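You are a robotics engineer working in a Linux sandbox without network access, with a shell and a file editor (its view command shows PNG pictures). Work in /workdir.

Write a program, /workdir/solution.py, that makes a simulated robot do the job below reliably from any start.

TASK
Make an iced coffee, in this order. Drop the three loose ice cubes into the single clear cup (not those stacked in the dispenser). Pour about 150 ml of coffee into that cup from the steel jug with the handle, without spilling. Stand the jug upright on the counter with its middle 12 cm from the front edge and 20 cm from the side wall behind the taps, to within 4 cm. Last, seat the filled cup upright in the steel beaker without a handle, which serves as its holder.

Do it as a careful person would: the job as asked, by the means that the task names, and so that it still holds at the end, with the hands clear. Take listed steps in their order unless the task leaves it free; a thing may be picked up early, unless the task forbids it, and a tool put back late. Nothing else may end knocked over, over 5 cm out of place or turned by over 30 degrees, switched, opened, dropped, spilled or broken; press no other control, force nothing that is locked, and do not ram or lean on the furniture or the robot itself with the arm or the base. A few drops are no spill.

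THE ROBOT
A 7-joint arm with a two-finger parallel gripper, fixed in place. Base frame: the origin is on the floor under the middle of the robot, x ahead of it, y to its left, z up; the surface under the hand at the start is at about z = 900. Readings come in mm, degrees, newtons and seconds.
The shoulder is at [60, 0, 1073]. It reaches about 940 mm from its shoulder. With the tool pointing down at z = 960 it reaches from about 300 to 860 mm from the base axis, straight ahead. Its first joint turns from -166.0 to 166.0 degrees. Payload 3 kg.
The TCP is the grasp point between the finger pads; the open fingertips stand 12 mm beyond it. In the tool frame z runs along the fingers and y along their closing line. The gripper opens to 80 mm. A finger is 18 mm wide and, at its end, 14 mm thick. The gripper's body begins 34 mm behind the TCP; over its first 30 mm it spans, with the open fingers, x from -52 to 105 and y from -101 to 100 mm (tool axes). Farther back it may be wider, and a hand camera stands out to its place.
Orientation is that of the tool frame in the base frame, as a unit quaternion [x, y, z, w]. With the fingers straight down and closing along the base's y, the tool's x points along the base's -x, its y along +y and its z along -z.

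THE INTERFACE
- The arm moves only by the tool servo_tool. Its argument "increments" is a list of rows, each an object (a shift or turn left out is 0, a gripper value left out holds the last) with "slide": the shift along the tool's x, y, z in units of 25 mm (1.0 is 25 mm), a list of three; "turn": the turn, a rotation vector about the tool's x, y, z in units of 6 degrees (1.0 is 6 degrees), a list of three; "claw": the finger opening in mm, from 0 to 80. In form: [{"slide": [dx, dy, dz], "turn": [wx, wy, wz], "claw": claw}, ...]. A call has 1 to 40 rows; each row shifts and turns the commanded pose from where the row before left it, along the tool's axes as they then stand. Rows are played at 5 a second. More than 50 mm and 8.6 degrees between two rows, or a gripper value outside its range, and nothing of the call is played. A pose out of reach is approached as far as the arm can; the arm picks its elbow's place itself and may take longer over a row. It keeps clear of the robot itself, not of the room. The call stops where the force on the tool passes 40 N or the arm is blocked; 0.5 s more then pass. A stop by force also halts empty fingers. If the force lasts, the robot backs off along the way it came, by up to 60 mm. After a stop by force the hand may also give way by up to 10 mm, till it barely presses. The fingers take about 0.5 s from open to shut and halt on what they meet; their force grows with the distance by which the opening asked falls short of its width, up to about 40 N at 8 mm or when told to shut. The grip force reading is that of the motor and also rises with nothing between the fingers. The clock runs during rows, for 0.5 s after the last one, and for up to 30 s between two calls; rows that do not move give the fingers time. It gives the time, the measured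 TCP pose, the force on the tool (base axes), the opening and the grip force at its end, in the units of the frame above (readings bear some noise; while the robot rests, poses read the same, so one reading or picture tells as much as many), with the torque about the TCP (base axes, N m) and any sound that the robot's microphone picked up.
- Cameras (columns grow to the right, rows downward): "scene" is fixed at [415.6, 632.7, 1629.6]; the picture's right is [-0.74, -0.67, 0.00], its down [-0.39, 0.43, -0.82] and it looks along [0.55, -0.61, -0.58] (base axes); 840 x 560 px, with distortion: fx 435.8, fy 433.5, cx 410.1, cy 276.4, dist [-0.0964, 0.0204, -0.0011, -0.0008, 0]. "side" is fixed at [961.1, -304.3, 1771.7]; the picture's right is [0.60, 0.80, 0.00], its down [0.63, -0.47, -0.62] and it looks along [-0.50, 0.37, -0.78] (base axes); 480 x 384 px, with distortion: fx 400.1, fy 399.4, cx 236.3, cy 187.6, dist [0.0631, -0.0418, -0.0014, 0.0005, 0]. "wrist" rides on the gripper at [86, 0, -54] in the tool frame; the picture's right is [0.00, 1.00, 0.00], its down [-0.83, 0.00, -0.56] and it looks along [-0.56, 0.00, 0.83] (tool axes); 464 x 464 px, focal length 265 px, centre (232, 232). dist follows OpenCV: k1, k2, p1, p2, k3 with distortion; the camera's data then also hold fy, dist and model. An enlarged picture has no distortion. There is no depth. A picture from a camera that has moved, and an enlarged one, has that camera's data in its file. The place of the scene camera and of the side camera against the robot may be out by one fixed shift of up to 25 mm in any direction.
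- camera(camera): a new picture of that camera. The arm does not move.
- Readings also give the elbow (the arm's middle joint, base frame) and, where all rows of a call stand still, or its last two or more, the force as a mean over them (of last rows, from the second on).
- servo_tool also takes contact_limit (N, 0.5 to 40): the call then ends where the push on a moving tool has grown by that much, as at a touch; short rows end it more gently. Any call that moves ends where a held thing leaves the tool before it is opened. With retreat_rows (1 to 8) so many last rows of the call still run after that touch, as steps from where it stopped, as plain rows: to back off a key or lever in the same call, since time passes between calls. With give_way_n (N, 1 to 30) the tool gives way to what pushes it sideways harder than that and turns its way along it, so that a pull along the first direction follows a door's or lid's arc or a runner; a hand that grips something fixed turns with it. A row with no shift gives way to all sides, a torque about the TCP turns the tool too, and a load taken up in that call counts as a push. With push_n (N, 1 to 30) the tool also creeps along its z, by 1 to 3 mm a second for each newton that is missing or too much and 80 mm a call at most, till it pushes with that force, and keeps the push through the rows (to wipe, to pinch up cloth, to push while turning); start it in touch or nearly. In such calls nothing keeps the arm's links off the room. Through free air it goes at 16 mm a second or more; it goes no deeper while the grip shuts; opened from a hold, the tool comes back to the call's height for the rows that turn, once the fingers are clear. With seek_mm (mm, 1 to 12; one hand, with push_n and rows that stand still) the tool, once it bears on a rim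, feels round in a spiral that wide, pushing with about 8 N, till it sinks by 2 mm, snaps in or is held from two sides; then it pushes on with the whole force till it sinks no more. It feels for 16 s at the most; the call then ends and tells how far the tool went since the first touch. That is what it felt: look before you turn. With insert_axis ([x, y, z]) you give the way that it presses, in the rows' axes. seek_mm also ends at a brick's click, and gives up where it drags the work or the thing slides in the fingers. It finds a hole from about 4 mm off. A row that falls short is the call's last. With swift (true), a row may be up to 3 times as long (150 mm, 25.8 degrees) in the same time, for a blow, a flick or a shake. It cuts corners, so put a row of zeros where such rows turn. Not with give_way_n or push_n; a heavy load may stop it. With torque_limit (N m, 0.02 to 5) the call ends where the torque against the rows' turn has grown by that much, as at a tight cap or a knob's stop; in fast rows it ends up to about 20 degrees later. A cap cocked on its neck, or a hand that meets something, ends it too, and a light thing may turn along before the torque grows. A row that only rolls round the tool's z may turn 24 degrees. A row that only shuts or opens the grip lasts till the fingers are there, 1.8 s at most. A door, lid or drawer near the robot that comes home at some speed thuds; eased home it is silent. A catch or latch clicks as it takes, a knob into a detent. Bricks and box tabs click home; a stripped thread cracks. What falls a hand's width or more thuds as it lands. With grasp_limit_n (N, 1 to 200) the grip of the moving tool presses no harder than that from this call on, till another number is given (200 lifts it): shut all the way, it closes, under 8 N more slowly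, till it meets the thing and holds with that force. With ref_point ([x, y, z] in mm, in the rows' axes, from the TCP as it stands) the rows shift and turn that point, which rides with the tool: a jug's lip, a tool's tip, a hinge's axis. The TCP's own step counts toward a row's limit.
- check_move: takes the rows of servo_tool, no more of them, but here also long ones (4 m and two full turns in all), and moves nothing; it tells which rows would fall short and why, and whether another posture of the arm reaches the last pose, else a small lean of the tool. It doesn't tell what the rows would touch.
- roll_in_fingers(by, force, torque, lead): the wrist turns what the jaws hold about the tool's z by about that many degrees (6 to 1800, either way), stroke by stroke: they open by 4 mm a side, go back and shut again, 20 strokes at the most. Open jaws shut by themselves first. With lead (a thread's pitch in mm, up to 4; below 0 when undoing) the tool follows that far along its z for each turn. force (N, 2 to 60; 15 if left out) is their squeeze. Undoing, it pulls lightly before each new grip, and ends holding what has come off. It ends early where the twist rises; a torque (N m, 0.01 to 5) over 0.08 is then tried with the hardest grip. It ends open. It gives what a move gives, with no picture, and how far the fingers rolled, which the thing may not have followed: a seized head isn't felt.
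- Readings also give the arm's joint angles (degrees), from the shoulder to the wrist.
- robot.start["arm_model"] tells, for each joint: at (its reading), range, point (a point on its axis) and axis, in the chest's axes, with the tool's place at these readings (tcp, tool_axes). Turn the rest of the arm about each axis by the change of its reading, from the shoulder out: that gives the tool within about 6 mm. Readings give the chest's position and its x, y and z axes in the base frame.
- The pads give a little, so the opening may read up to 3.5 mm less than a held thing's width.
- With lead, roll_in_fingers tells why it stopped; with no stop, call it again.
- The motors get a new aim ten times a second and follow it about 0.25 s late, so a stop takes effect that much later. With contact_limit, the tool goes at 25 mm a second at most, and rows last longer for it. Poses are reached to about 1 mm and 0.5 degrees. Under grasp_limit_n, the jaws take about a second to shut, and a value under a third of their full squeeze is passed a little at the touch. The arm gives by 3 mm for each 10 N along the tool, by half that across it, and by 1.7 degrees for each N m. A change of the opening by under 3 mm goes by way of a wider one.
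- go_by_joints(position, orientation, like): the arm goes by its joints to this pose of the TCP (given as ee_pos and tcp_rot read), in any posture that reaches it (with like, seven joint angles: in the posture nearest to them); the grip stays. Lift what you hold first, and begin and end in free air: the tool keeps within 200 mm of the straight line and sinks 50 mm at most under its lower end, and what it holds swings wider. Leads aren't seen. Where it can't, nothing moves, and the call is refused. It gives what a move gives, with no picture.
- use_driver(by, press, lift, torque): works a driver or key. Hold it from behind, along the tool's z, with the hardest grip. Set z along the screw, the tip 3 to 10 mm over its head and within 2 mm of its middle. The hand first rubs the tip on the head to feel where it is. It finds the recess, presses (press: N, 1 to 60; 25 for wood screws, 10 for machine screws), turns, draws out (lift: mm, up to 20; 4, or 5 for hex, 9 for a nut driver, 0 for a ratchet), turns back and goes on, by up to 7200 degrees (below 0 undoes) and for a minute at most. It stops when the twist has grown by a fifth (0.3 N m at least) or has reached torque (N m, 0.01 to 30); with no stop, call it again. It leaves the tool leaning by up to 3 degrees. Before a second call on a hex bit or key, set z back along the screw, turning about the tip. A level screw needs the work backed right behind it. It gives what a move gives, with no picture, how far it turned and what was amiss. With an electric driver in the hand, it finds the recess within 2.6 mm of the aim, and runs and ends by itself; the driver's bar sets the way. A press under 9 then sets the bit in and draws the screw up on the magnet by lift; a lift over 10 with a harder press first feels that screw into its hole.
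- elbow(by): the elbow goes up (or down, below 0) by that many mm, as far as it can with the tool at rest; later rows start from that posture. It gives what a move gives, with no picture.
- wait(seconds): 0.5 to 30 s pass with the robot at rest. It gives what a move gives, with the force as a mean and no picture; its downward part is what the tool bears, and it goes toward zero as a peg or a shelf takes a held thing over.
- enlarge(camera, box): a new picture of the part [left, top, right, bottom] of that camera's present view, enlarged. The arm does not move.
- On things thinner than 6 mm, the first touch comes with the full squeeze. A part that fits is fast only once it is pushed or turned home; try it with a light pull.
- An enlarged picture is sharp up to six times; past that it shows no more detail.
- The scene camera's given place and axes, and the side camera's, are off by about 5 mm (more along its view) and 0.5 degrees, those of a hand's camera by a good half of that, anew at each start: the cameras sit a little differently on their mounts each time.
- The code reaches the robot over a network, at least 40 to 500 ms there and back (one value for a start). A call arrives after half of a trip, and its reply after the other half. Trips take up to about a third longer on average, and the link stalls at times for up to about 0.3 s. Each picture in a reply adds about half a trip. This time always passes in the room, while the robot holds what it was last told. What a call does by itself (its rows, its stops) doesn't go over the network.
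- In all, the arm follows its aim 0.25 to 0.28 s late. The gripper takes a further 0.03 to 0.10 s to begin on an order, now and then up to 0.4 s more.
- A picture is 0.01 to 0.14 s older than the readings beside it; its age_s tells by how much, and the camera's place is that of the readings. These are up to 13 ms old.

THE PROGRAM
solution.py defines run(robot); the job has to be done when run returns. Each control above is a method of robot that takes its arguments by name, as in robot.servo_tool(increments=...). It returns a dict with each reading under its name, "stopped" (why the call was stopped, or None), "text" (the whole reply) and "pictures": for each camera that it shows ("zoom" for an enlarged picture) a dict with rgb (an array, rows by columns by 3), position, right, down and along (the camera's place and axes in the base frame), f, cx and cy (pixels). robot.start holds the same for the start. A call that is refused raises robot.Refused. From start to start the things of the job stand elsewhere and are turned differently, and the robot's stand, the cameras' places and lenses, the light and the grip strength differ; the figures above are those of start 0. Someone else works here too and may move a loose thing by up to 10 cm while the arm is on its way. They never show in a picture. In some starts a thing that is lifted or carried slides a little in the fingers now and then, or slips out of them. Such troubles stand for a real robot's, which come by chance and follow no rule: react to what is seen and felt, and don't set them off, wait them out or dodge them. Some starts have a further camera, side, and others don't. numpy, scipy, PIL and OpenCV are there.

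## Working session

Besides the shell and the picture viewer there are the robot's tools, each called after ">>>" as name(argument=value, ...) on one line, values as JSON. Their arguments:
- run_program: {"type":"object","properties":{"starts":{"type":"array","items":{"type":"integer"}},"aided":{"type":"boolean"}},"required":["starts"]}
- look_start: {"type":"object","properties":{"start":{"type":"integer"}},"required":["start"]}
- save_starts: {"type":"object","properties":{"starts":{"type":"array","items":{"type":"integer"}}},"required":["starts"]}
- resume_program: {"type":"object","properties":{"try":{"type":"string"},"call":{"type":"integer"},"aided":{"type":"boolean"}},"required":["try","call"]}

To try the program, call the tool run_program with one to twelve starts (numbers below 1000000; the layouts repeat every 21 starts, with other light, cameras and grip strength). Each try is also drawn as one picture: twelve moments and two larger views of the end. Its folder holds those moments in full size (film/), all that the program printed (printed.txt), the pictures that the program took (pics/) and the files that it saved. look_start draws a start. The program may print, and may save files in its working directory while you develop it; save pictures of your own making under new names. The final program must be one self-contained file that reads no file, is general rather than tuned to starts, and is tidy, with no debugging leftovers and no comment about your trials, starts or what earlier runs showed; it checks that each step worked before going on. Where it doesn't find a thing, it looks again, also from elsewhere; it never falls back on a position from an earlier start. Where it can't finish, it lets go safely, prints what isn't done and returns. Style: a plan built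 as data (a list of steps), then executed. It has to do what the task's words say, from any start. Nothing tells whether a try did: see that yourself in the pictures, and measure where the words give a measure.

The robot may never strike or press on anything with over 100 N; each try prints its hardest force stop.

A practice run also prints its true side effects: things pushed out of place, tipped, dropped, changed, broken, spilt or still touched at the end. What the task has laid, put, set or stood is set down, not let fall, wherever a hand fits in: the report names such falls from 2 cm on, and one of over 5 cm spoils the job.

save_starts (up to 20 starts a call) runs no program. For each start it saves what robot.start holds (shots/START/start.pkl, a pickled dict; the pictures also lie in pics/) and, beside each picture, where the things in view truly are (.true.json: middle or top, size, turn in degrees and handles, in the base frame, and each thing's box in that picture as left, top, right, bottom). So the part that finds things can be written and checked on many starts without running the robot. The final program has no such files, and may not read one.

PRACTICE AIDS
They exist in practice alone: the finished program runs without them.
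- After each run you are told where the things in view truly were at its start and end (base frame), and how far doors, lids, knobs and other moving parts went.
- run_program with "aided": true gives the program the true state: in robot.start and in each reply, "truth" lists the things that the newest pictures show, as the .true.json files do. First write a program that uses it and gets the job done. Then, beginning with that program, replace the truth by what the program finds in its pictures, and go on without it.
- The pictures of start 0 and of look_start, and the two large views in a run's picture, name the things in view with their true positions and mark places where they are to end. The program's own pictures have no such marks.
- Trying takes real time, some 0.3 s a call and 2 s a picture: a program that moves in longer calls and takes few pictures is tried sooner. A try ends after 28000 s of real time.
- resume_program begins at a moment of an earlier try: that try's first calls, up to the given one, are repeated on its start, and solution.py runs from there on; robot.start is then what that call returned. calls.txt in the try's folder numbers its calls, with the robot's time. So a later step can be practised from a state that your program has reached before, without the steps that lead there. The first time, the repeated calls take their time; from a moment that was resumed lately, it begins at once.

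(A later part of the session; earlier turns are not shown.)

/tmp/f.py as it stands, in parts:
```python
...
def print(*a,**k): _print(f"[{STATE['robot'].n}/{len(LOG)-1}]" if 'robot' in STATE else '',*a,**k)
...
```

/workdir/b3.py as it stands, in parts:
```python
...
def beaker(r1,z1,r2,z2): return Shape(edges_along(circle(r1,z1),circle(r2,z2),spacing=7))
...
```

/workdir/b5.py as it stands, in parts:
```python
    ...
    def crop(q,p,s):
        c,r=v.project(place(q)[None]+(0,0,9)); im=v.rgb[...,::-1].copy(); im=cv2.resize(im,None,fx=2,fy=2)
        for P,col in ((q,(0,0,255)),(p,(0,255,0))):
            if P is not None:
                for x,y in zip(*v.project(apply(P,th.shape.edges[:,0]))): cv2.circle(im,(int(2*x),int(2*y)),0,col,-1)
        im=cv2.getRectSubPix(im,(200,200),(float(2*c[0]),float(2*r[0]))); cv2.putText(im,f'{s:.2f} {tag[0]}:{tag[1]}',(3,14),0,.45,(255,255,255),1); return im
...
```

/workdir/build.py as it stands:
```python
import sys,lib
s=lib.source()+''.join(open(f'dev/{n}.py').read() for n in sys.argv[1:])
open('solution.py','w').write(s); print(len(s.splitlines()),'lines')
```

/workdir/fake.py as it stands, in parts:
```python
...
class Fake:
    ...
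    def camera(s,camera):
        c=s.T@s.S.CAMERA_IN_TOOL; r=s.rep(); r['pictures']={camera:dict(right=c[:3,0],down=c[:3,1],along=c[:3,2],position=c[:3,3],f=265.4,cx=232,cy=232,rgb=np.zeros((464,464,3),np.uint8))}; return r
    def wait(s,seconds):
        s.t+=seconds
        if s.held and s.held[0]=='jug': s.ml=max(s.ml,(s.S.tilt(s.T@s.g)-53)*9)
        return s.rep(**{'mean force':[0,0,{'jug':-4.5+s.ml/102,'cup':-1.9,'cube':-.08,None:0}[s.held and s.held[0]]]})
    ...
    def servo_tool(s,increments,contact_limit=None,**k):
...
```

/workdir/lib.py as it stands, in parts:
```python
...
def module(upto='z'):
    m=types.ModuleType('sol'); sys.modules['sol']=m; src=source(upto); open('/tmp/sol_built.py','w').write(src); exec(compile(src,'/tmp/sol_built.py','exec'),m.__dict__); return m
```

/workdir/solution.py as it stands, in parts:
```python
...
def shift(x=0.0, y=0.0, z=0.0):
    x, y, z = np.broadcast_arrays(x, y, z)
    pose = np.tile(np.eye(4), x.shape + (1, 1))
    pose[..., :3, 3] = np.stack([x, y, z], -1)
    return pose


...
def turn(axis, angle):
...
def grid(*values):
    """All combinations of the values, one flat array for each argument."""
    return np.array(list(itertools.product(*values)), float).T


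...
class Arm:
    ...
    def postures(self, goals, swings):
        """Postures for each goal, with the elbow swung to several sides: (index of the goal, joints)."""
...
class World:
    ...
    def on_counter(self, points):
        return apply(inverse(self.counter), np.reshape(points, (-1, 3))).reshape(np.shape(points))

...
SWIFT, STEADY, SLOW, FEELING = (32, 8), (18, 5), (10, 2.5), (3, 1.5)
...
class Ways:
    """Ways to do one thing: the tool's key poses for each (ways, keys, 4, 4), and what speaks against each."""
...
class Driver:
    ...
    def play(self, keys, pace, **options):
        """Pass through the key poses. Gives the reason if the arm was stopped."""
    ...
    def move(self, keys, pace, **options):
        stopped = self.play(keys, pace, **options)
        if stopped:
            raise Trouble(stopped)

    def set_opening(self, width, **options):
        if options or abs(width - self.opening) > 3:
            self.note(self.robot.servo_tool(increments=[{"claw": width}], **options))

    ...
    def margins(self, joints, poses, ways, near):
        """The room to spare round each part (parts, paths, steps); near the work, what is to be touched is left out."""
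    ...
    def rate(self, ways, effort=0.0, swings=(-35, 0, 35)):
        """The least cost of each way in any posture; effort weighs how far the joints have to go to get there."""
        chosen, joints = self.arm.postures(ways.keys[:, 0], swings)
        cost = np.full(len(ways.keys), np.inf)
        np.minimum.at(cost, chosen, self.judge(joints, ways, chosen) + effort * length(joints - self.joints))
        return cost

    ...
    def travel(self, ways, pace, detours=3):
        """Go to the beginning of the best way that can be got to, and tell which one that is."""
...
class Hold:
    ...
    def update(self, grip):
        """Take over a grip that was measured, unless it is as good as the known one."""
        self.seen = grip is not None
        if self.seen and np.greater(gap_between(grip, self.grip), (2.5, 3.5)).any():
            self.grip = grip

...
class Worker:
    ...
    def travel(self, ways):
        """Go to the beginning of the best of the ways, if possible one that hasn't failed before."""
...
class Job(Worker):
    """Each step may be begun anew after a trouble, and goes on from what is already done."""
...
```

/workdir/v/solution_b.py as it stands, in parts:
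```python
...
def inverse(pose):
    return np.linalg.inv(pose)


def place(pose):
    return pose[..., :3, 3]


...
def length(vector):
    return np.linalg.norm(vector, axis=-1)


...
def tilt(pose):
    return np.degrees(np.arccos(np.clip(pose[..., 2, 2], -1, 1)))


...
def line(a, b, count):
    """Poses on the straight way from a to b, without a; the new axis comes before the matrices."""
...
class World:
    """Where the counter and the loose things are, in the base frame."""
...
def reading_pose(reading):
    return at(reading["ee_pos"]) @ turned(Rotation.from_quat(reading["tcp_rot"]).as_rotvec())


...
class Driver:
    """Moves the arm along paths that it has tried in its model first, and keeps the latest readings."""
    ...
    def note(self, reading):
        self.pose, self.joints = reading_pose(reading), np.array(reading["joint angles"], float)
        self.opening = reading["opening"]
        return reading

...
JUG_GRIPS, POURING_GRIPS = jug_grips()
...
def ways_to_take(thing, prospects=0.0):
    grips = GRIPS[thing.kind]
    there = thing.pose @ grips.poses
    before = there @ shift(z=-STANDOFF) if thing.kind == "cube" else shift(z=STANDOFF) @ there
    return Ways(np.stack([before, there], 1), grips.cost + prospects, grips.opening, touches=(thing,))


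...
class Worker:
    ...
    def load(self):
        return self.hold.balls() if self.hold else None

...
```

View /workdir/runs/041_start125/film.png

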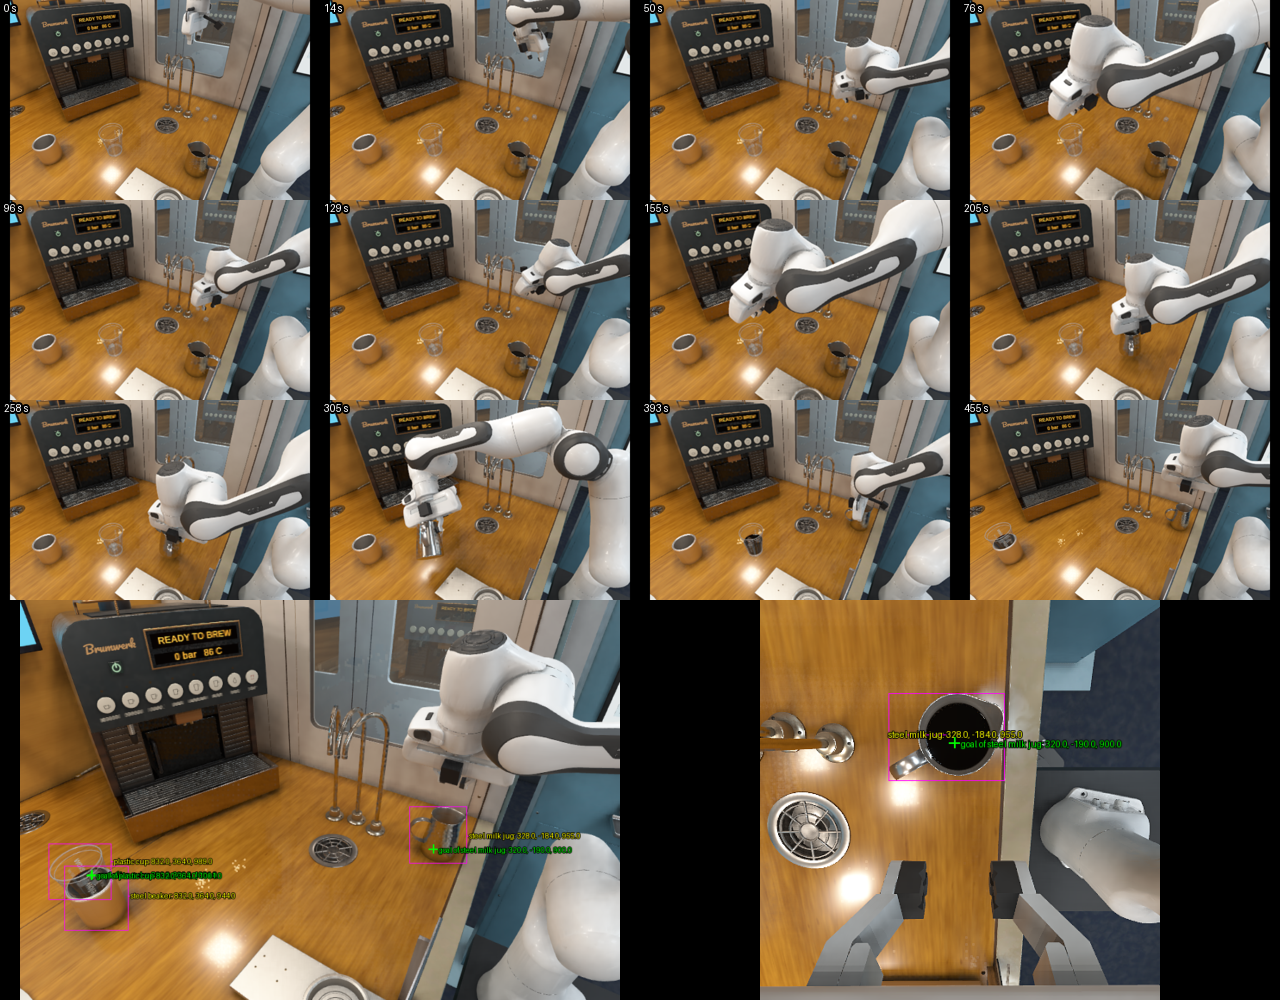

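```bash
cd /workdir; ls shots | tr '\n' ' '; python3 - <<'E'
import json,glob
for s in (0,1,2,19,20):
    for f in glob.glob(f'shots/{s}/pics/*scene*.true.json'):
        T=json.load(open(f))
        T=T if isinstance(T,list) else T.get('things',T)
        for t in T:
            if any(k in t['name'] for k in ('cup','beaker','jug')) and s in(0,20): print(s,t)
E
```

```text
0 1 10 11 12 13 14 15 16 17 18 19 2 20 21 22 23 24 25 26 27 28 29 3 30 31 32 33 34 35 36 37 38 39 4 5 6 7 8 9 0 {'name': 'plastic cup', 'centre': [589.0, 3.0, 959.0], 'size': [89.0, 87.0, 118.0], 'yaw': 107.0, 'tilt': 0, 'foot_top_z': [900.0, 1018.0], 'box': [535, 341, 586, 408]}
0 {'name': 'steel milk jug', 'centre': [378.0, -7.0, 955.0], 'size': [125.0, 86.0, 110.0], 'yaw': 142.0, 'tilt': 0, 'foot_top_z': [900.0, 1010.0], 'handles': [[330.0, 31.0, 970.0]], 'box': [622, 386, 694, 464]}
0 {'name': 'steel beaker', 'centre': [757.0, 245.0, 944.0], 'size': [87.0, 87.0, 88.0], 'yaw': 81.0, 'tilt': 0, 'foot_top_z': [900.0, 988.0], 'box': [387, 380, 435, 445]}
20 {'name': 'plastic cup', 'centre': [634.0, 198.0, 959.0], 'size': [89.0, 87.0, 118.0], 'yaw': 98.0, 'tilt': 0, 'foot_top_z': [900.0, 1018.0], 'box': [362, 305, 430, 400]}
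20 {'name': 'steel milk jug', 'centre': [303.0, 91.0, 955.0], 'size': [125.0, 86.0, 110.0], 'yaw': -176.0, 'tilt': 0, 'foot_top_z': [900.0, 1010.0], 'handles': [[242.0, 87.0, 970.0]], 'box': [582, 413, 708, 527]}
20 {'name': 'steel beaker', 'centre': [833.0, 367.0, 944.0], 'size': [87.0, 87.0, 88.0], 'yaw': 116.0, 'tilt': 0, 'foot_top_z': [900.0, 988.0], 'box': [194, 299, 265, 379]}
```

```bash
cd /workdir; ls runs/041_start125/film; python3 - <<'E'
from PIL import Image
import glob
W=Image.new('RGB',(1500,1000))
i=Image.open('runs/041_start125/film.png'); W.paste(i.crop((30,830,280,940)).resize((1250,550),Image.LANCZOS),(0,0))
for k,s in enumerate((125,128,124)):
    fs=sorted(glob.glob(f'runs/041_start{s}/pics/*_wrist.png'))
    W.paste(Image.open(fs[-2]).resize((450,450)),(k*450,550))
W.save('v/s.png')
E
grep -h "cup middle" -r runs/*/printed.txt | head -3
```

```text
00_0s.png
01_14s.png
02_50s.png
03_76s.png
04_96s.png
05_129s.png
06_155s.png
07_205s.png
08_258s.png
09_305s.png
10_393s.png
11_455s.png
```

View /workdir/v/s.png

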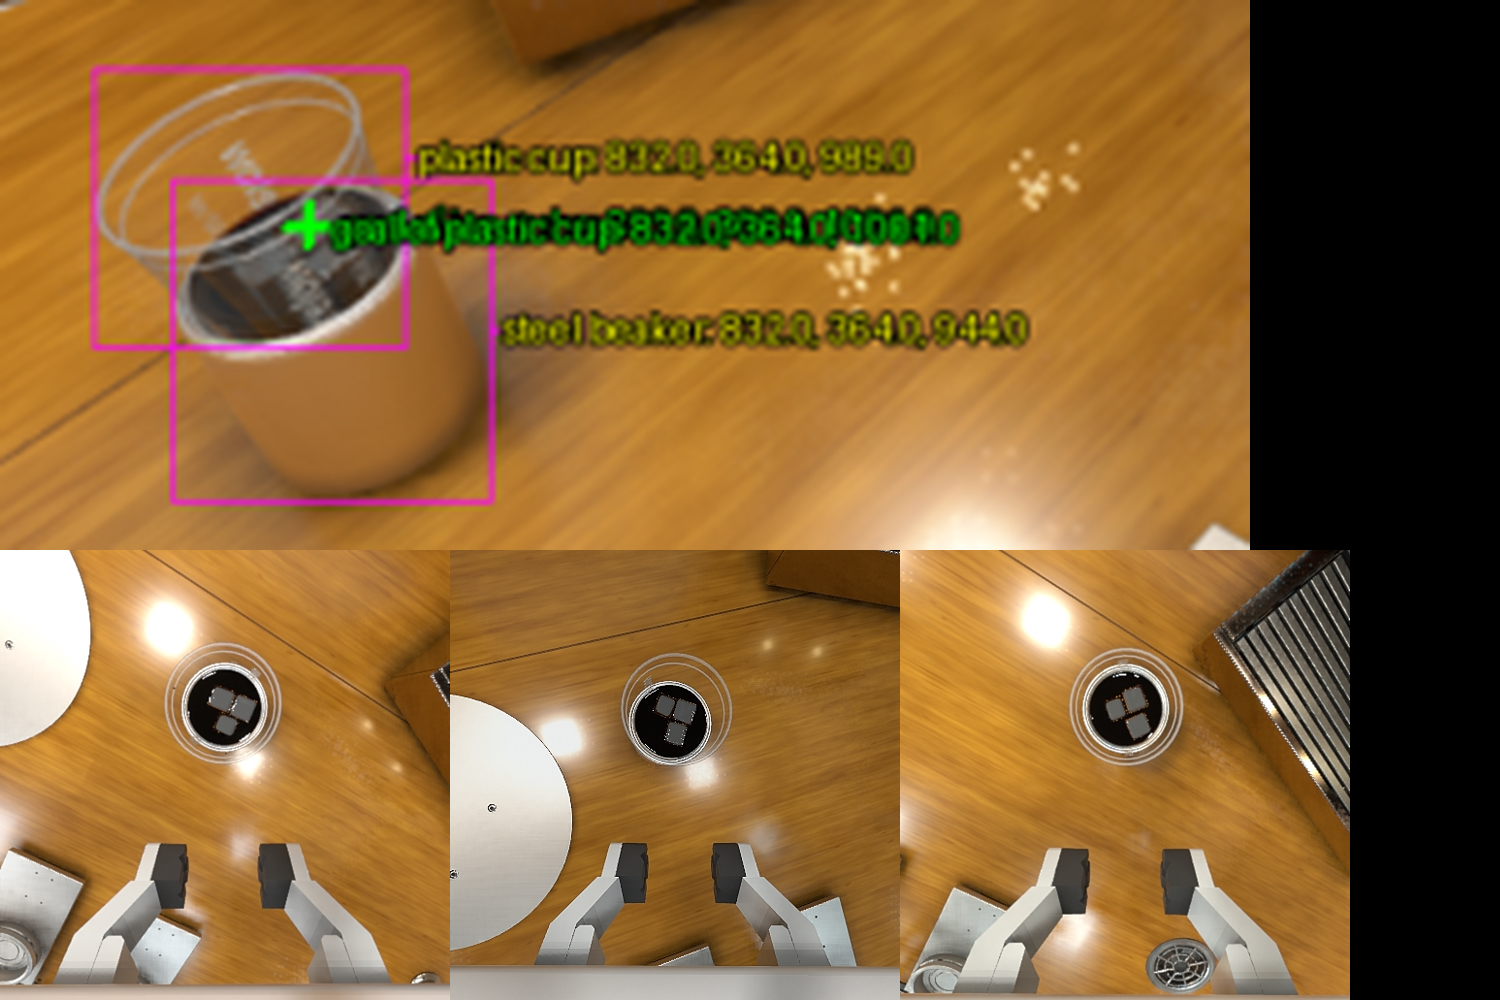

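```bash
cd /workdir; cat lib.py; cat dev/truth_eyes.py | head -40; cat > dev/x_lift.py <<'E'

def jt(r):
    t=[t for t in r.get('truth',[]) if 'jug' in t['name']]
    return t[0] if t else None
def rep(tag,r):
    t=jt(r); P=reading_pose(r)
    print(tag,'t',r['time'],'pos',np.round(r['ee_pos']),'open',r['opening'],'gf',r['grip_force'],'F',r['wrist_force'],'T',r['torque'],'|',t and (np.round(np.array(t['centre'])-place(P)),t['yaw'],t['tilt']),r['stopped'],r.get('heard'))
def run(robot):
    d=Driver(robot,World(None)); rep('start',robot.start); print(robot.start['text'][:600])
    print('tool',d.pose.round(2))
    for k in range(10):
        s=d.pose[:3,:3].T@np.array([0,0,12.])
        r=d.note(robot.servo_tool(increments=[{'slide':(s/25).tolist()}])); rep(k,r)
        if r['stopped']: return
    for k in range(16):
        s=d.pose[:3,:3].T@np.array([0,12.*(1 if k//4%2 else -1),0])
        r=d.note(robot.servo_tool(increments=[{'slide':(s/25).tolist()}]*3)); rep(k,r)
        if r['stopped']: return
E
python3 build.py x_lift
```

```text
import glob,types,sys
def source(upto='z'):
    return ''.join(open(f).read() for f in sorted(glob.glob('/workdir/src/*.py')) if f.split('/')[-1][0]<=upto)
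def module(upto='z'):
    m=types.ModuleType('sol'); sys.modules['sol']=m; src=source(upto); open('/tmp/sol_built.py','w').write(src); exec(compile(src,'/tmp/sol_built.py','exec'),m.__dict__); return m

# ======== dev only: perception by truth
import pickle,sys,time
NAMES={'ice cube':'cube','plastic cup':'cup','steel milk jug':'jug','steel beaker':'beaker'}
def true_pose(t):
    k=NAMES[t['name']]; c=t['centre']; z=t.get('foot_top_z',[900])[0]
    if k=='jug': return shift(c[0],c[1],z)@turn('z',t['yaw']+180)@shift(18)
    return shift(c[0],c[1],z)@turn('z',t['yaw'])
def true_counter(T):
    c=[t for t in T if t['name']=='right counter corner'][0]
    return shift(*c['top'])@turn('z',c['yaw']+90)@shift(-160,-310)
STATE={}
def guess_counter(views): return true_counter(STATE['robot'].start['truth'])
def fit_counter(views,pose): return pose
def fit_mount(views,opening): return np.eye(4)
def search(views,world,thing,surplus=0):
    for v in views[::-1]:
        for t in v.truth:
            if NAMES.get(t['name'])==thing.kind and t['foot_top_z'][0]<903 and (thing.kind=='cube' or t['tilt']<10):
                p=true_pose(t)
                if all(length(place(p)-place(o.pose))>12 for o in world.things if o is not thing and o.kind==thing.kind): return p
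def fit_thing(view,thing,reach):
    for t in view.truth:
        if NAMES.get(t['name'])==thing.kind:
            p=true_pose(t)
            if length(place(p)-place(thing.pose))<15:
                p[2,3]=thing.pose[2,3]; return p
def fit_grip(view,tool,opening,hold,random): return hold.grip
def change_in_cup(*a): return 0.2
def part_shows(view,thing,part): return fit_thing(view,thing,6) is not None
1569 lines
```

>>> resume_program(try="040_start122", call=109, aided=true)

```text
start 122: the program ran to its end; ended at 289 s after 11 calls; force stops 0; side effects: milk jug tipped; spilled 147 ml or g; milk jug was dropped, not set down; something was spilt; picture: runs/042_start122/film.png
truly, at the start (base frame, mm): ice cube middle [658.0, 105.0, 909.0], turned 34.0 degrees; plastic cup middle [841.0, 320.0, 959.0], turned 172.0 degrees; ice cube middle [617.0, 115.0, 909.0], turned 45.0 degrees; ice cube middle [717.0, -82.0, 909.0], turned 138.0 degrees; steel milk jug middle [512.0, 238.0, 955.0], turned -101.0 degrees; right counter corner top [594.0, 57.0, 900.0], turned -45.0 degrees; steel beaker middle [523.0, 470.0, 944.0], turned 39.0 degrees
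truly, at the end (base frame, mm): ice cube middle [607.0, 332.0, 922.0], turned 114.0 degrees; plastic cup middle [621.0, 340.0, 959.0], turned 125.0 degrees; ice cube middle [629.0, 334.0, 921.0], turned 15.0 degrees; ice cube middle [622.0, 355.0, 921.0], turned 8.0 degrees; steel milk jug middle [401.0, 218.0, 943.0], turned -100.0 degrees; right counter corner top [594.0, 57.0, 900.0], turned -45.0 degrees; steel beaker middle [523.0, 470.0, 944.0], turned 39.0 degrees; right pick-up tray middle [354.0, 320.0, 916.0], slid to 0.0 (shut 0.0, open 135.0); middle pick-up tray middle [211.0, 464.0, 916.0], slid to 0.0 (shut 0.0, open 135.0)
truly, parts that move: right pick-up tray slides from 0 (shut) to 135 (open) mm: 0 at the start, 0 to 0 on the way, 0 at the end; americano key slides from 0 (shut) to 2 (open) mm: -0 at the start, -0 to -0 on the way, -0 at the end; espresso key slides from 0 (shut) to 2 (open) mm: -0 at the start, -0 to -0 on the way, -0 at the end; middle pick-up tray slides from 0 (shut) to 135 (open) mm: 0 at the start, 0 to 0 on the way, 0 at the end; left pick-up tray slides from 0 (shut) to 135 (open) mm: 0 at the start, 0 to 0 on the way, 0 at the end
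start t 277.5 pos [ 481.  245. 1028.] open 4.6 gf 24.1 F [-0.7, 0.1, -5.2] T [-0.04, 0.13, 0.01] | (array([ 29.,  -7., -32.]), -100.0, 2) None None
time: 277.5
ee_pos: [481.2, 244.6, 1028.4]
tcp_rot: [0.595, 0.798, 0.016, -0.095]
wrist_force: [-0.7, 0.1, -5.2]
mean force: [0.06, 0.01, -4.48]
torque: [-0.04, 0.13, 0.01]
opening: 4.6
grip_force: 24.1
joint angles: [36.0, -5.8, -9.0, 131.5, 11.4, 57.9, 94.1]
elbow: [107.7, 16.7, 1395.5]
chest position: [-0.1, 0.1, 1072.9]
chest axes: [[1.0, 0.0, -0.0001], [0.0, 1.0, 0.0], [0.0001, 0.0, 1.0]]
tool [[-2.7000e-01  9.5000e-01 -1.3000e-01  4.8120e+02]
 [ 9.5000e-01  2.9000e-01  1.4000e-01  2.4460e+02]
 [ 1.7000e-01 -9.0000e-02 -9.8000e-01  1.0284e+03]
 [ 0.0000e+00  0.0000e+00  0.0000e+00  1.0000e+00]]
0 t 278.5 pos [ 481.  244. 1040.] open 4.6 gf 23.8 F [0.1, 0.1, -4.6] T [-0.02, 0.12, 0.01] | (array([ 28.,  -6., -31.]), -100.0, 2) None None
1 t 279.6 pos [ 481.  244. 1052.] open 4.6 gf 23.9 F [0.2, 0.5, -6.2] T [-0.05, 0.13, 0.02] | (array([ 28.,  -6., -31.]), -100.0, 2) None None
2 t 280.5 pos [ 482.  244. 1065.] open 4.6 gf 23.6 F [0.6, 0.5, -4.7] T [-0.05, 0.14, 0.01] | (array([ 28.,  -7., -32.]), -100.0, 2) None None
3 t 281.6 pos [ 481.  244. 1076.] open 4.6 gf 24.0 F [-0.4, 0.4, -4.4] T [-0.07, 0.15, 0.05] | (array([ 28.,  -7., -32.]), -100.0, 2) None None
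4 t 282.6 pos [ 481.  245. 1089.] open 4.6 gf 24.0 F [-0.6, 0.2, -4.6] T [-0.06, 0.13, -0.01] | (array([ 28.,  -7., -32.]), -100.0, 2) None None
5 t 283.6 pos [ 480.  244. 1100.] open 4.6 gf 23.8 F [0.0, 0.1, -5.2] T [-0.02, 0.17, -0.01] | (array([ 29.,  -6., -32.]), -100.0, 2) None None
6 t 284.6 pos [ 481.  245. 1113.] open 4.6 gf 24.7 F [0.0, 0.7, -4.3] T [-0.02, 0.13, 0.0] | (array([ 28.,  -7., -32.]), -100.0, 2) None None
7 t 285.6 pos [ 481.  245. 1125.] open 4.6 gf 23.8 F [-0.2, 0.8, -4.3] T [-0.05, 0.15, 0.01] | (array([ 28.,  -7., -32.]), -100.0, 2) None None
8 t 286.7 pos [ 481.  244. 1137.] open 4.6 gf 24.1 F [-1.0, -0.5, -4.9] T [-0.04, 0.16, -0.02] | (array([ 29.,  -6., -32.]), -100.0, 2) None None
9 t 288.1 pos [ 480.  244. 1149.] open 0.2 gf 17.1 F [-0.1, 0.1, 0.1] T [-0.02, 0.0, 0.02] | (array([ -82.,  -20., -203.]), -99.0, 72) None thud
0 t 289.0 pos [ 480.  244. 1149.] open 0.2 gf 17.1 F [0.7, -1.1, 0.0] T [0.08, 0.04, 0.02] | (array([ -79.,  -26., -206.]), -100.0, 74) stopped in row 1: the held thing left the tool; the commanded pose is now the measured one None
```

```bash
cd /workdir; grep -h " gf " runs/0[0-3]*/printed.txt | cut -c1-330 | head -40; for r in 037_start103 038_start103 037_start100 039_start100; do echo == $r; cut -c1-250 runs/$r/printed.txt | head -30; done; ls runs/*/log.pkl | tr '\n' ' '
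```

```text
lean0 gf 30.3 open 15.1 35/0.07 35/0.05
lean15b gf 30.8 open 15.0 15/0.19 15/0.13
lean15 gf 30.9 open 15.2 23/0.12 23/0.17 23/0.13 24/0.18 24/0.13 24/0.15 24/0.10
side0 gf 30.9 open 4.6 1:1 [ 0 -1  0] 0.16| 0:1 [0 0 0] 0.19| 44:44 [ 0  0 -1] 0.26| 44:44 [ 0  0 -1] 0.24| 44:44 [1 0 0] 0.22| 0:0 [1 0 0] 0.14|
side40 gf 31.1 open 5.2 1:1 [ 3 -1  0] 0.18| 0:0 [3 0 1] 0.15| 44:44 [ 3 -1  0] 0.24| 44:44 [ 3 -1  0] 0.21| 44:44 [3 0 1] 0.23| 0:0 [ 4 -1  0] 0.17|
back0 gf 31.3 open 4.5 1:1 [-1  1  0] 0.16|
side0 gf 30.7 open 4.6 1:1 [1 1 0] 0.16| 0:1 [1 0 0] 0.15| 44:44 [ 2  1 -1] 0.25| 44:44 [ 2  1 -1] 0.21| 44:44 [2 0 0] 0.25| 0:0 [ 1  0 -1] 0.15|
side40 gf 30.6 open 5.3 1:1 [-1  4  0] 0.16| 0:1 [-1  4  0] 0.14| 44:44 [-1  4  0] 0.23| 44:44 [0 4 0] 0.23| 44:44 [0 4 0] 0.24| 0:1 [-1  3  0] 0.18|
back0 gf 30.6 open 4.4 1:1 [-1  2 -1] 0.18| 0:0 [-1  2  0] 0.17| 44:45 [-1  2  0] 0.16| 44:45 [-1  2  0] 0.14| 44:44 [0 1 0] 0.10| 0:1 [ 0  2 -1] 0.18|
back30 gf 31.0 open 5.1 0:1 [ 0 -2  0] 0.15| 0:1 [ 0 -3 -1] 0.15| 44:44 [ 0 -2 -1] 0.10| 44:44 [ 0 -2 -1] 0.11| 44:44 [ 0 -2 -1] 0.15| 0:1 [ 0 -2  0] 0.17|
== 037_start103
[21/9] done: find the counter
[21/9] done: find the things
[40/16] done: drop ice cube 1 into the cup
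[59/23] done: drop ice cube 2 into the cup
[78/30] done: drop ice cube 3 into the cup
[137/47] 150 ml are poured
[137/47] done: pour the coffee
[147/50] done: stand the jug at its place
[169/58] done: seat the cup in the beaker
[171/59] done: see that the jug is still at its place
[171/59] cpu 30 pictures 60
== 038_start103
time: 217.6
ee_pos: [487.2, 290.9, 1204.0]
tcp_rot: [0.931, -0.319, 0.148, 0.095]
wrist_force: [0.6, 1.3, -1.7]
torque: [-0.15, 0.07, -0.05]
opening: 0.2
grip_force: 22.8
joint angles: [61.8, -9.0, -18.6, 109.7, -23.3, 81.3, -94.6]
elbow: [97.4, 11.8, 1396.8]
joints allow a turn about the tool's z of: [210.0, -110.0]
chest position: [0.5, 0.6, 1073.0]
chest axes: [[1.0, 0.0001, -0.0005], [-0.0001, 1.0, -0.0006], [0.0005, 0.0006, 1.0]]
heard: thud
stopped in row 18: the held thing left the tool; the commanded pose is now the measured one
[('plastic cup', [666.0, 324.0, 959.0], 0), ('steel milk jug', [297.0, 163.0, 935.0], 94)]
taken
== 037_start100
[21/9] done: find the counter
[21/9] done: find the things
[40/16] done: drop ice cube 1 into the cup
[59/23] done: drop ice cube 2 into the cup
[78/30] done: drop ice cube 3 into the cup
[134/46] 151 ml are poured
[134/46] done: pour the coffee
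[144/49] done: stand the jug at its place
[166/57] done: seat the cup in the beaker
[168/58] done: see that the jug is still at its place
[168/58] cpu 28 pictures 59
== 039_start100
time: 427.6
ee_pos: [444.1, 627.7, 1087.5]
tcp_rot: [0.84, 0.066, -0.486, -0.232]
wrist_force: [-0.9, 0.1, -3.2]
torque: [0.07, -0.19, 0.0]
opening: 4.3
grip_force: 32.0
joint angles: [28.6, 75.6, 67.9, 26.9, 1.1, 105.5, -123.6]
elbow: [295.2, 216.5, 1122.7]
joints allow a turn about the tool's z of: [0.0, 0.0]
chest position: [0.0, 0.2, 1073.1]
chest axes: [[1.0, 0.0, 0.0], [0.0, 1.0, 0.0], [0.0, 0.0, 1.0]]
[('plastic cup', [498.0, 593.0, 959.0], 0), ('steel milk jug', [402.0, 609.0, 1072.0], 65)]
taken
runs/018_start3/log.pkl runs/019_start0/log.pkl runs/019_start1/log.pkl runs/019_start12/log.pkl runs/019_start14/log.pkl runs/019_start17/log.pkl runs/019_start9/log.pkl runs/020_start1/log.pkl runs/020_start14/log.pkl runs/021_start1/log.pkl runs/021_start14/log.pkl runs/025_start1/log.pkl runs/025_start12/log.pkl runs/025_start2/log.pkl runs/025_start5/log.pkl runs/025_start7/log.pkl runs/025_start9/log.pkl runs/026_start0/log.pkl runs/026_start1/log.pkl runs/026_start5/log.pkl runs/026_start9/log.pkl runs/027_start1/log.pkl runs/027_start2/log.pkl runs/027_start5/log.pkl runs/027_start9/log.pkl runs/028_start10/log.pkl runs/028_start11/log.pkl runs/028_start13/log.pkl runs/028_start4/log.pkl runs/028_start6/log.pkl runs/028_start8/log.pkl runs/029_start12/log.pkl runs/029_start15/log.pkl runs/029_start16/log.pkl runs/029_start17/log.pkl runs/029_start18/log.pkl runs/029_start19/log.pkl runs/029_start20/log.pkl runs/030_start0/log.pkl runs/030_start14/log.pkl runs/030_start3/log.pkl runs/030_start7/log.pkl runs/031_start11/log.pkl runs/031_start14/log.pkl runs/031_start18/log.pkl runs/035_start11/log.pkl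 runs/035_start16/log.pkl runs/035_start32/log.pkl runs/035_start37/log.pkl runs/037_start100/log.pkl runs/037_start103/log.pkl 
```

```bash
cd /workdir; cat > r1.py <<'E'
import pickle,glob,numpy as np,lib
S=lib.module()
for f in sorted(glob.glob('runs/0[23]*/log.pkl')):
    D=pickle.load(open(f,'rb')); L=D['log']; prev=None; out=[]
    for e in L:
        if e.get('held') in('jug','cup') and e.get('first') is not None:
            g=e['grip']; tr=[t for t in e['truth'] if e['held'] in t['name']]
            if prev is not None and prev['held']==e['held'] and np.allclose(prev['first'],e['first']):
                dz=g[2,3]-prev['grip'][2,3]; sw=S.tilt(g@S.inverse(prev['grip']))
                if dz>4 or sw>8: out.append(f"{e['held']} n{e['n']} dz {dz:.0f} swing {sw:.0f} z {prev['tool'][2,3]:.0f}->{e['tool'][2,3]:.0f} depth {(110 if e['held']=='jug' else 118)-e['first'][2,3]:.0f} poured {e['poured']:.0f} truth {bool(tr)}")
        prev=e if e.get('held') in('jug','cup') and e.get('first') is not None else None
    if out: print(f,*out,sep='\n    ')
E
python3 r1.py
```

```text
runs/026_start1/log.pkl
    jug n120 dz 12 swing 6 z 1038->1182 depth 17 poured 0 truth True
runs/026_start9/log.pkl
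    jug n116 dz 10 swing 19 z 1033->1182 depth 21 poured 0 truth True
runs/028_start4/log.pkl
    cup n149 dz 6 swing 1 z 1036->1127 depth 26 poured 136 truth True
runs/029_start17/log.pkl
    cup n193 dz 5 swing 1 z 1034->1129 depth 25 poured 154 truth True
runs/030_start7/log.pkl
    jug n145 dz 16 swing 1 z 1030->1121 depth 25 poured 0 truth True
    jug n163 dz 6 swing 6 z 1029->1176 depth 24 poured 0 truth True
runs/031_start18/log.pkl
    jug n140 dz 8 swing 1 z 1181->1181 depth 25 poured 0 truth True
runs/037_start100/log.pkl
    cup n158 dz 11 swing 0 z 1041->1187 depth 20 poured 151 truth True
```

```bash
cd /workdir; cat > dev/x_side.py <<'E'

NAMES={'ice cube':'cube','plastic cup':'cup','steel milk jug':'jug','steel beaker':'beaker'}
def jt(r):
    t=[t for t in r.get('truth',[]) if 'jug' in t['name']]
    return t[0] if t else None
def rep(tag,r):
    t=jt(r); P=reading_pose(r)
    print(tag,'t',r['time'],'pos',np.round(r['ee_pos']),'open',r['opening'],'gf',r['grip_force'],'F',r['wrist_force'],'|',t and (np.round(np.array(t['centre'])-place(P)),t['yaw'],t['tilt']),r['stopped'],r.get('heard'))
def setup(robot):
    job=Job(robot); w=job.world; w.unseen=0
    w.counter=shift(594,57,900)@turn('z',45)@shift(-160,-310)
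    t=jt(robot.camera(camera='wrist')); c=t['centre']
    job.jug.pose=shift(c[0],c[1],900)@turn('z',t['yaw']+180)@shift(18)
    job.cup.pose=shift(621,340,900); job.beaker.pose=shift(523,470,900)
    w.things=[job.jug,job.cup,job.beaker]
    return job
def side_grips():
    side,pitch,flip=grid(range(-120,121,15),(8,14,20),(0,180))
    g=turn('z',side)@shift(5,0,72)@turn('y',-90-pitch)@turn('z',flip)
    return g,pitch/20
def run(robot):
    job=setup(robot); d=job.driver
    g,c=side_grips(); there=job.jug.pose@g
    ways=Ways(np.stack([there@shift(z=-55),there],1),c,80,touches=(job.jug,))
    print(np.sort(d.rate(ways))[:10])
    d.move(shift(z=100)@d.pose,STEADY); d.set_opening(80)
    k=d.travel(ways,SWIFT); print(g[k].round(2))
    print(d.play(there[k],FEELING,contact_limit=4)); d.set_opening(0,grasp_limit_n=200)
    d.move(shift(z=45)@d.pose,SLOW); rep('lift',robot.wait(seconds=20))
    for k in range(14):
        s=d.pose[:3,:3].T@np.array([0,0,12.])
        r=d.note(robot.servo_tool(increments=[{'slide':(s/25).tolist()}])); rep(k,r)
        if r['stopped']: return
    for k in range(8):
        s=d.pose[:3,:3].T@np.array([0,12.*(1 if k//2%2 else -1),0])
        r=d.note(robot.servo_tool(increments=[{'slide':(s/25).tolist()}]*3)); rep(k,r)
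        if r['stopped']: return
E
python3 build.py x_side; python3 - <<'E'
src=open('/workdir/solution.py').read()
import types,sys,pickle
m=types.ModuleType('sol'); sys.modules['sol']=m; exec(src,m.__dict__); globals().update(m.__dict__)
st=pickle.load(open('/workdir/shots/17/start.pkl','rb'))
class R: start=st
job=Job(R); w=job.world; w.unseen=0
w.counter=shift(594,57,900)@turn('z',45)@shift(-160,-310)
job.jug.pose=shift(512,238,900)@turn('z',79)@shift(18)
job.cup.pose=shift(621,340,900); job.beaker.pose=shift(523,470,900); w.things=[job.jug,job.cup,job.beaker]
g,c=side_grips(); there=job.jug.pose@g
print(g[0].round(2))
ways=Ways(np.stack([there@shift(z=-55),there],1),c,80,touches=(job.jug,))
r=job.driver.rate(ways); print(np.sort(r)[:10],np.argsort(r)[:10])
E
```

```text
1588 lines
[[ 7.00e-02  8.70e-01  5.00e-01 -2.50e+00]
 [ 1.20e-01 -5.00e-01  8.60e-01 -4.33e+00]
 [ 9.90e-01  0.00e+00 -1.40e-01  7.20e+01]
 [ 0.00e+00  0.00e+00  0.00e+00  1.00e+00]]
[inf inf inf inf inf inf inf inf inf inf] [0 1 2 3 4 5 6 7 8 9]
```

```bash
cd /workdir; python3 - <<'E'
src=open('/workdir/solution.py').read()
import types,sys,pickle
m=types.ModuleType('sol'); sys.modules['sol']=m; exec(src,m.__dict__); globals().update(m.__dict__)
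st=pickle.load(open('/workdir/shots/17/start.pkl','rb'))
class R: start=st
job=Job(R); w=job.world; w.unseen=0; d=job.driver
w.counter=shift(594,57,900)@turn('z',45)@shift(-160,-310)
job.jug.pose=shift(512,238,900)@turn('z',79)@shift(18)
job.cup.pose=shift(621,340,900); job.beaker.pose=shift(523,470,900); w.things=[job.jug,job.cup,job.beaker]
print(w.on_counter(place(job.jug.pose)),w.on_counter(np.zeros(3)))
for pitch in (10,20,30,40):
  for side in range(-135,136,15):
    g=turn('z',side)@shift(5,0,80)@turn('y',-90-pitch); there=job.jug.pose@g
    i,q=d.arm.postures(there[None],(-70,-35,0,35,70))
    ways=Ways(there[None,None],np.zeros(1),80,touches=(job.jug,))
    if len(q):
        mm=d.margins(q[:,None],np.tile(there,(len(q),1,1,1)),ways,True)[...,0]
        k=mm.min(0).argmax()
        if mm[:,k].min()>-25: print(pitch,side,mm[:,k].round(),q[k].round())
E
```

```text
[244.92624764 506.03455571   0.        ] [-300.32651455  689.7163415  -900.        ]
10 -135 [20. 15. 34. 97.] [-45.  43.  59. 116.  38.  77.  51.]
10 -120 [-18. -10.  23.  97.] [-36.  48.  54. 104.  28.  91.  53.]
10 30 [-24. -24.  19.  97.] [-75. -50. 117. 112. -29.  79. -56.]
10 45 [-1. -2. 27. 97.] [  9.  31.  48. 120. -82. 110. -32.]
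20 -135 [21. 11. 33. 97.] [-47.  39.  63. 119.  33.  71.  55.]
20 -120 [ -7. -13.  23.  97.] [-41.  48.  62. 107.  19.  84.  58.]
20 30 [ -0. -25.  19.  97.] [-75. -44. 116. 115. -26.  75. -57.]
20 45 [ 4. -5. 26. 97.] [  6.  24.  48. 121. -76.  99. -35.]
30 -135 [21.  7. 31. 97.] [-50.  37.  68. 121.  25.  65.  60.]
30 -120 [ 10. -17.  21.  97.] [-41.  41.  62. 110.  17.  79.  58.]
30 45 [-6. -8. 24. 97.] [-68. -31. 110. 127. -36.  58. -58.]
40 -135 [19.  3. 29. 97.] [-51.  32.  71. 123.  20.  61.  64.]
40 -120 [-13. -20.  20.  97.] [-42.  36.  64. 114.  13.  74.  59.]
40 -75 [-17. -23.  33.  97.] [ -8.  39.  40.  88.  -1. 106.  31.]
40 -60 [-21. -16.  47.  97.] [-13.  50.  56.  82. -18. 115.  30.]
40 -45 [-21. -22.  63.  97.] [ -7.  49.  54.  80. -26. 119.  18.]
40 -30 [-21. -21.  57.  97.] [ -4.  47.  54.  83. -34. 120.   6.]
40 -15 [-18. -18.  42.  97.] [-97. -46. 122.  92.   6. 101. -45.]
40 0 [ -4. -23.  29.  97.] [-90. -42. 121. 101.  -2.  90. -52.]
40 45 [ 11. -11.  23.  97.] [-69. -24. 109. 128. -33.  55. -61.]
40 60 [-21.  13.  34.  97.] [ -9.   7.  52. 133. -68.  62. -50.]
```

```bash
cd /workdir; sed -i 's/grid(range(-120,121,15),(8,14,20),(0,180))/grid((-135,-140,-145),(10,15,20),(0,))/; s/shift(5,0,72)/shift(5,0,76)/' dev/x_side.py; python3 build.py x_side; python3 - <<'E'
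src=open('/workdir/solution.py').read()
import types,sys,pickle
m=types.ModuleType('sol'); sys.modules['sol']=m; exec(src,m.__dict__); globals().update(m.__dict__)
st=pickle.load(open('/workdir/shots/17/start.pkl','rb'))
class R: start=st
job=Job(R); w=job.world; w.unseen=0
w.counter=shift(594,57,900)@turn('z',45)@shift(-160,-310)
job.jug.pose=shift(512,238,900)@turn('z',79)@shift(18)
job.cup.pose=shift(621,340,900); job.beaker.pose=shift(523,470,900); w.things=[job.jug,job.cup,job.beaker]
g,c=side_grips(); there=job.jug.pose@g
for keys in ([there@shift(z=-55),there],[shift(z=70)@there,there]):
    ways=Ways(np.stack(keys,1),c,80,touches=(job.jug,))
    r=job.driver.rate(ways); print(r)
E
```

```text
1588 lines
[2.69412526 2.92220206 3.38557676 2.0598892  2.32494953 2.64404074
 2.61607833 2.73032488 2.8782541 ]
[2.54957687 2.8680442  3.22212687 2.15741035 2.47632941 2.75666636
 2.66348318 2.77519113 2.94675143]
```

>>> resume_program(try="040_start122", call=100, aided=true)

```text
start 122: the program crashed; ended at 264 s after 6 calls; force stops 0; side effects: none; picture: runs/043_start122/film.png
truly, at the start (base frame, mm): ice cube middle [658.0, 105.0, 909.0], turned 34.0 degrees; plastic cup middle [841.0, 320.0, 959.0], turned 172.0 degrees; ice cube middle [617.0, 115.0, 909.0], turned 45.0 degrees; ice cube middle [717.0, -82.0, 909.0], turned 138.0 degrees; steel milk jug middle [512.0, 238.0, 955.0], turned -101.0 degrees; right counter corner top [594.0, 57.0, 900.0], turned -45.0 degrees; steel beaker middle [523.0, 470.0, 944.0], turned 39.0 degrees
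truly, at the end (base frame, mm): ice cube middle [607.0, 332.0, 922.0], turned 114.0 degrees; plastic cup middle [621.0, 340.0, 959.0], turned 125.0 degrees; ice cube middle [629.0, 334.0, 921.0], turned 15.0 degrees; ice cube middle [622.0, 355.0, 921.0], turned 8.0 degrees; steel milk jug middle [512.0, 238.0, 955.0], turned -101.0 degrees; right counter corner top [594.0, 57.0, 900.0], turned -45.0 degrees; steel beaker middle [523.0, 470.0, 944.0], turned 39.0 degrees
truly, parts that move: right pick-up tray slides from 0 (shut) to 135 (open) mm: 0 at the start, 0 to 0 on the way, 0 at the end; americano key slides from 0 (shut) to 2 (open) mm: -0 at the start, -0 to -0 on the way, -0 at the end; espresso key slides from 0 (shut) to 2 (open) mm: -0 at the start, -0 to -0 on the way, -0 at the end; middle pick-up tray slides from 0 (shut) to 135 (open) mm: 0 at the start, 0 to 0 on the way, 0 at the end; left pick-up tray slides from 0 (shut) to 135 (open) mm: 0 at the start, 0 to 0 on the way, 0 at the end
[2.05989231 2.32494267 2.61607456 2.64403577 2.69414975 2.7303154
 2.87824693 2.92219715 3.38557339]
Traceback (most recent call last):
  File "solution.py", line 1578, in run
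    k=d.travel(ways,SWIFT); print(g[k].round(2))
  File "solution.py", line 923, in travel
    return self.travel(ways, pace, detours - 1)
           ~~~~~~~~~~~^^^^^^^^^^^^^^^^^^^^^^^^^
  File "solution.py", line 923, in travel
    return self.travel(ways, pace, detours - 1)
           ~~~~~~~~~~~^^^^^^^^^^^^^^^^^^^^^^^^^
  File "solution.py", line 923, in travel
    return self.travel(ways, pace, detours - 1)
           ~~~~~~~~~~~^^^^^^^^^^^^^^^^^^^^^^^^^
  File "solution.py", line 920, in travel
    raise NoWay("no clear way leads there")
<run_path>.NoWay: no clear way leads there
```

```bash
cd /workdir; python3 - <<'E'
s=open('dev/x_side.py').read()
s=s.replace("np.stack([there@shift(z=-55),there],1)","np.stack([shift(z=170)@there,shift(z=80)@there,there],1)")
s=s.replace("k=d.travel(ways,SWIFT); print(g[k].round(2))","k=d.travel(ways,SWIFT,6); print(g[k].round(2)); d.move(shift(z=55)@there[k],STEADY)")
open('dev/x_side.py','w').write(s)
E
python3 build.py x_side
```

```text
1588 lines
```

>>> resume_program(try="040_start122", call=100, aided=true)

```text
start 122: the program ran to its end; ended at 304 s after 31 calls; force stops 0; side effects: milk jug is still touched; picture: runs/044_start122/film.png
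truly, at the start (base frame, mm): ice cube middle [658.0, 105.0, 909.0], turned 34.0 degrees; plastic cup middle [841.0, 320.0, 959.0], turned 172.0 degrees; ice cube middle [617.0, 115.0, 909.0], turned 45.0 degrees; ice cube middle [717.0, -82.0, 909.0], turned 138.0 degrees; steel milk jug middle [512.0, 238.0, 955.0], turned -101.0 degrees; right counter corner top [594.0, 57.0, 900.0], turned -45.0 degrees; steel beaker middle [523.0, 470.0, 944.0], turned 39.0 degrees
truly, at the end (base frame, mm): ice cube middle [607.0, 332.0, 922.0], turned 114.0 degrees; plastic cup middle [621.0, 340.0, 959.0], turned 125.0 degrees; ice cube middle [629.0, 334.0, 921.0], turned 15.0 degrees; ice cube middle [622.0, 355.0, 921.0], turned 8.0 degrees; steel milk jug middle [513.0, 237.0, 1166.0], turned -101.0 degrees; right counter corner top [594.0, 57.0, 900.0], turned -45.0 degrees; steel beaker middle [523.0, 470.0, 944.0], turned 39.0 degrees; right pick-up tray middle [354.0, 320.0, 916.0], slid to 0.0 (shut 0.0, open 135.0)
truly, parts that move: right pick-up tray slides from 0 (shut) to 135 (open) mm: 0 at the start, 0 to 0 on the way, 0 at the end; middle pick-up tray slides from 0 (shut) to 135 (open) mm: 0 at the start, 0 to 0 on the way, 0 at the end
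-6., -15., -52.]), -101.0, 0) None None
2 t 281.5 pos [ 517.  252. 1085.] open 72.0 gf 23.5 F [0.1, 0.3, -4.8] | (array([ -6., -14., -52.]), -101.0, 0) None None
3 t 282.5 pos [ 518.  252. 1098.] open 72.0 gf 23.3 F [-0.1, -0.5, -4.6] | (array([ -6., -14., -53.]), -101.0, 0) None None
4 t 283.5 pos [ 518.  251. 1110.] open 72.0 gf 23.2 F [-0.3, 0.6, -3.8] | (array([ -6., -14., -52.]), -101.0, 0) None None
5 t 284.6 pos [ 518.  252. 1122.] open 72.0 gf 22.6 F [-0.2, 0.3, -5.1] | (array([ -6., -14., -53.]), -101.0, 0) None None
6 t 285.6 pos [ 518.  251. 1133.] open 72.0 gf 22.6 F [-0.6, -0.1, -4.2] | (array([ -6., -14., -52.]), -101.0, 0) None None
7 t 286.7 pos [ 519.  251. 1146.] open 72.0 gf 23.2 F [0.9, 0.3, -4.5] | (array([ -6., -14., -53.]), -101.0, 0) None None
8 t 287.7 pos [ 519.  251. 1158.] open 72.0 gf 23.0 F [-0.3, 0.0, -4.9] | (array([ -7., -14., -52.]), -101.0, 0) None None
9 t 288.7 pos [ 519.  251. 1170.] open 72.0 gf 23.5 F [0.3, 0.7, -5.6] | (array([ -6., -14., -53.]), -101.0, 0) None None
10 t 289.7 pos [ 519.  250. 1182.] open 72.0 gf 23.5 F [0.2, 0.6, -4.7] | (array([ -6., -14., -52.]), -101.0, 0) None None
11 t 290.8 pos [ 519.  251. 1194.] open 72.0 gf 23.6 F [0.0, 0.1, -4.7] | (array([ -6., -14., -52.]), -101.0, 0) None None
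12 t 291.8 pos [ 519.  250. 1206.] open 72.0 gf 23.0 F [-0.3, 0.4, -4.0] | (array([ -6., -14., -52.]), -101.0, 0) None None
13 t 292.8 pos [ 519.  251. 1218.] open 72.0 gf 22.1 F [0.0, 0.0, -4.2] | (array([ -6., -14., -52.]), -101.0, 0) None None
0 t 294.3 pos [ 519.  214. 1218.] open 72.0 gf 23.6 F [0.3, 0.9, -4.3] | (array([ -6., -14., -52.]), -101.0, 0) None None
1 t 295.7 pos [ 518.  178. 1218.] open 72.0 gf 23.0 F [-0.2, -0.7, -5.2] | (array([ -6., -14., -52.]), -101.0, 0) None None
2 t 297.2 pos [ 518.  215. 1218.] open 72.0 gf 22.9 F [-0.1, -0.4, -4.7] | (array([ -6., -14., -52.]), -101.0, 0) None None
3 t 298.7 pos [ 519.  251. 1218.] open 72.0 gf 23.4 F [0.2, 0.1, -4.2] | (array([ -6., -13., -53.]), -101.0, 0) None None
4 t 300.1 pos [ 519.  215. 1217.] open 72.0 gf 23.4 F [0.2, 0.2, -4.1] | (array([ -6., -14., -52.]), -101.0, 0) None None
5 t 301.5 pos [ 518.  178. 1217.] open 72.0 gf 23.2 F [0.6, -0.6, -5.0] | (array([ -6., -14., -52.]), -101.0, 0) None None
6 t 302.9 pos [ 518.  215. 1219.] open 72.0 gf 23.5 F [1.0, -0.3, -4.5] | (array([ -6., -14., -53.]), -101.0, 0) None None
7 t 304.3 pos [ 519.  250. 1219.] open 72.0 gf 22.8 F [-0.2, -0.5, -4.2] | (array([ -6., -13., -53.]), -101.0, 0) None None
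```

```bash
cd /workdir; cut -c1-200 runs/044_start122/printed.txt | head -14
```

```text
[2.78068458 2.86301511 2.88057821 3.01269472 3.01708143 3.0637227
 3.23745254 3.24219163 3.33193651]
[[ 0.18  0.71  0.68 -3.54]
 [ 0.18 -0.71  0.68 -3.54]
 [ 0.97  0.   -0.26 76.  ]
 [ 0.    0.    0.    1.  ]]
stopped in row 13: the force on the tool changed by as much as was asked; the commanded pose now lies on the row's line, as far along as the tool got
lift t 278.3 pos [ 518.  252. 1050.] open 72.0 gf 23.4 F [0.3, -1.0, -5.1] | (array([ -6., -14., -53.]), -101.0, 0) None None
0 t 279.4 pos [ 518.  251. 1062.] open 72.0 gf 23.5 F [0.6, 0.0, -4.6] | (array([ -6., -14., -53.]), -101.0, 0) None None
1 t 280.4 pos [ 519.  252. 1074.] open 72.0 gf 23.6 F [0.5, 0.9, -4.8] | (array([ -6., -15., -52.]), -101.0, 0) None None
2 t 281.5 pos [ 517.  252. 1085.] open 72.0 gf 23.5 F [0.1, 0.3, -4.8] | (array([ -6., -14., -52.]), -101.0, 0) None None
3 t 282.5 pos [ 518.  252. 1098.] open 72.0 gf 23.3 F [-0.1, -0.5, -4.6] | (array([ -6., -14., -53.]), -101.0, 0) None None
4 t 283.5 pos [ 518.  251. 1110.] open 72.0 gf 23.2 F [-0.3, 0.6, -3.8] | (array([ -6., -14., -52.]), -101.0, 0) None None
5 t 284.6 pos [ 518.  252. 1122.] open 72.0 gf 22.6 F [-0.2, 0.3, -5.1] | (array([ -6., -14., -53.]), -101.0, 0) None None
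```

```bash
cd /workdir; python3 - <<'E'
s=open('dev/x_side.py').read()
a=s.index('def side_grips'); 
s=s[:a]+'''
def carry(robot,d):
    last=None
    for k in range(24):
        if k<14: rows=[{'slide':(d.pose[:3,:3].T@np.array([0,0,12.])/25).tolist()}]
        else: rows=[{'slide':(d.pose[:3,:3].T@np.array([0,12.*(1 if k//2%2 else -1),0])/25).tolist()}]*3
        r=d.note(robot.servo_tool(increments=rows)); t=jt(r); now=np.array(t['centre'])-r['ee_pos']
        if last is None or length(now-last)>2.5 or k==23: rep(k,r)
        last=now
        if r['stopped'] or r['opening']<1: return
def run(robot):
    job=setup(robot); d=job.driver; jug=job.jug
    d.set_opening(28)
    ways=ways_to_take(jug); k=d.travel(ways,SWIFT); print(JUG_GRIPS.poses[k].round(2))
    before,there=ways.keys[k]
    d.move(line(before,there,4)[0],STEADY); print(d.play(there,FEELING,contact_limit=4)); d.set_opening(0,grasp_limit_n=200)
    d.move(shift(z=45)@d.pose,SLOW); rep('lift',robot.wait(seconds=2))
    carry(robot,d)
'''
open('dev/x_rim.py','w').write(s)
E
python3 build.py x_rim
```

```text
1585 lines
```

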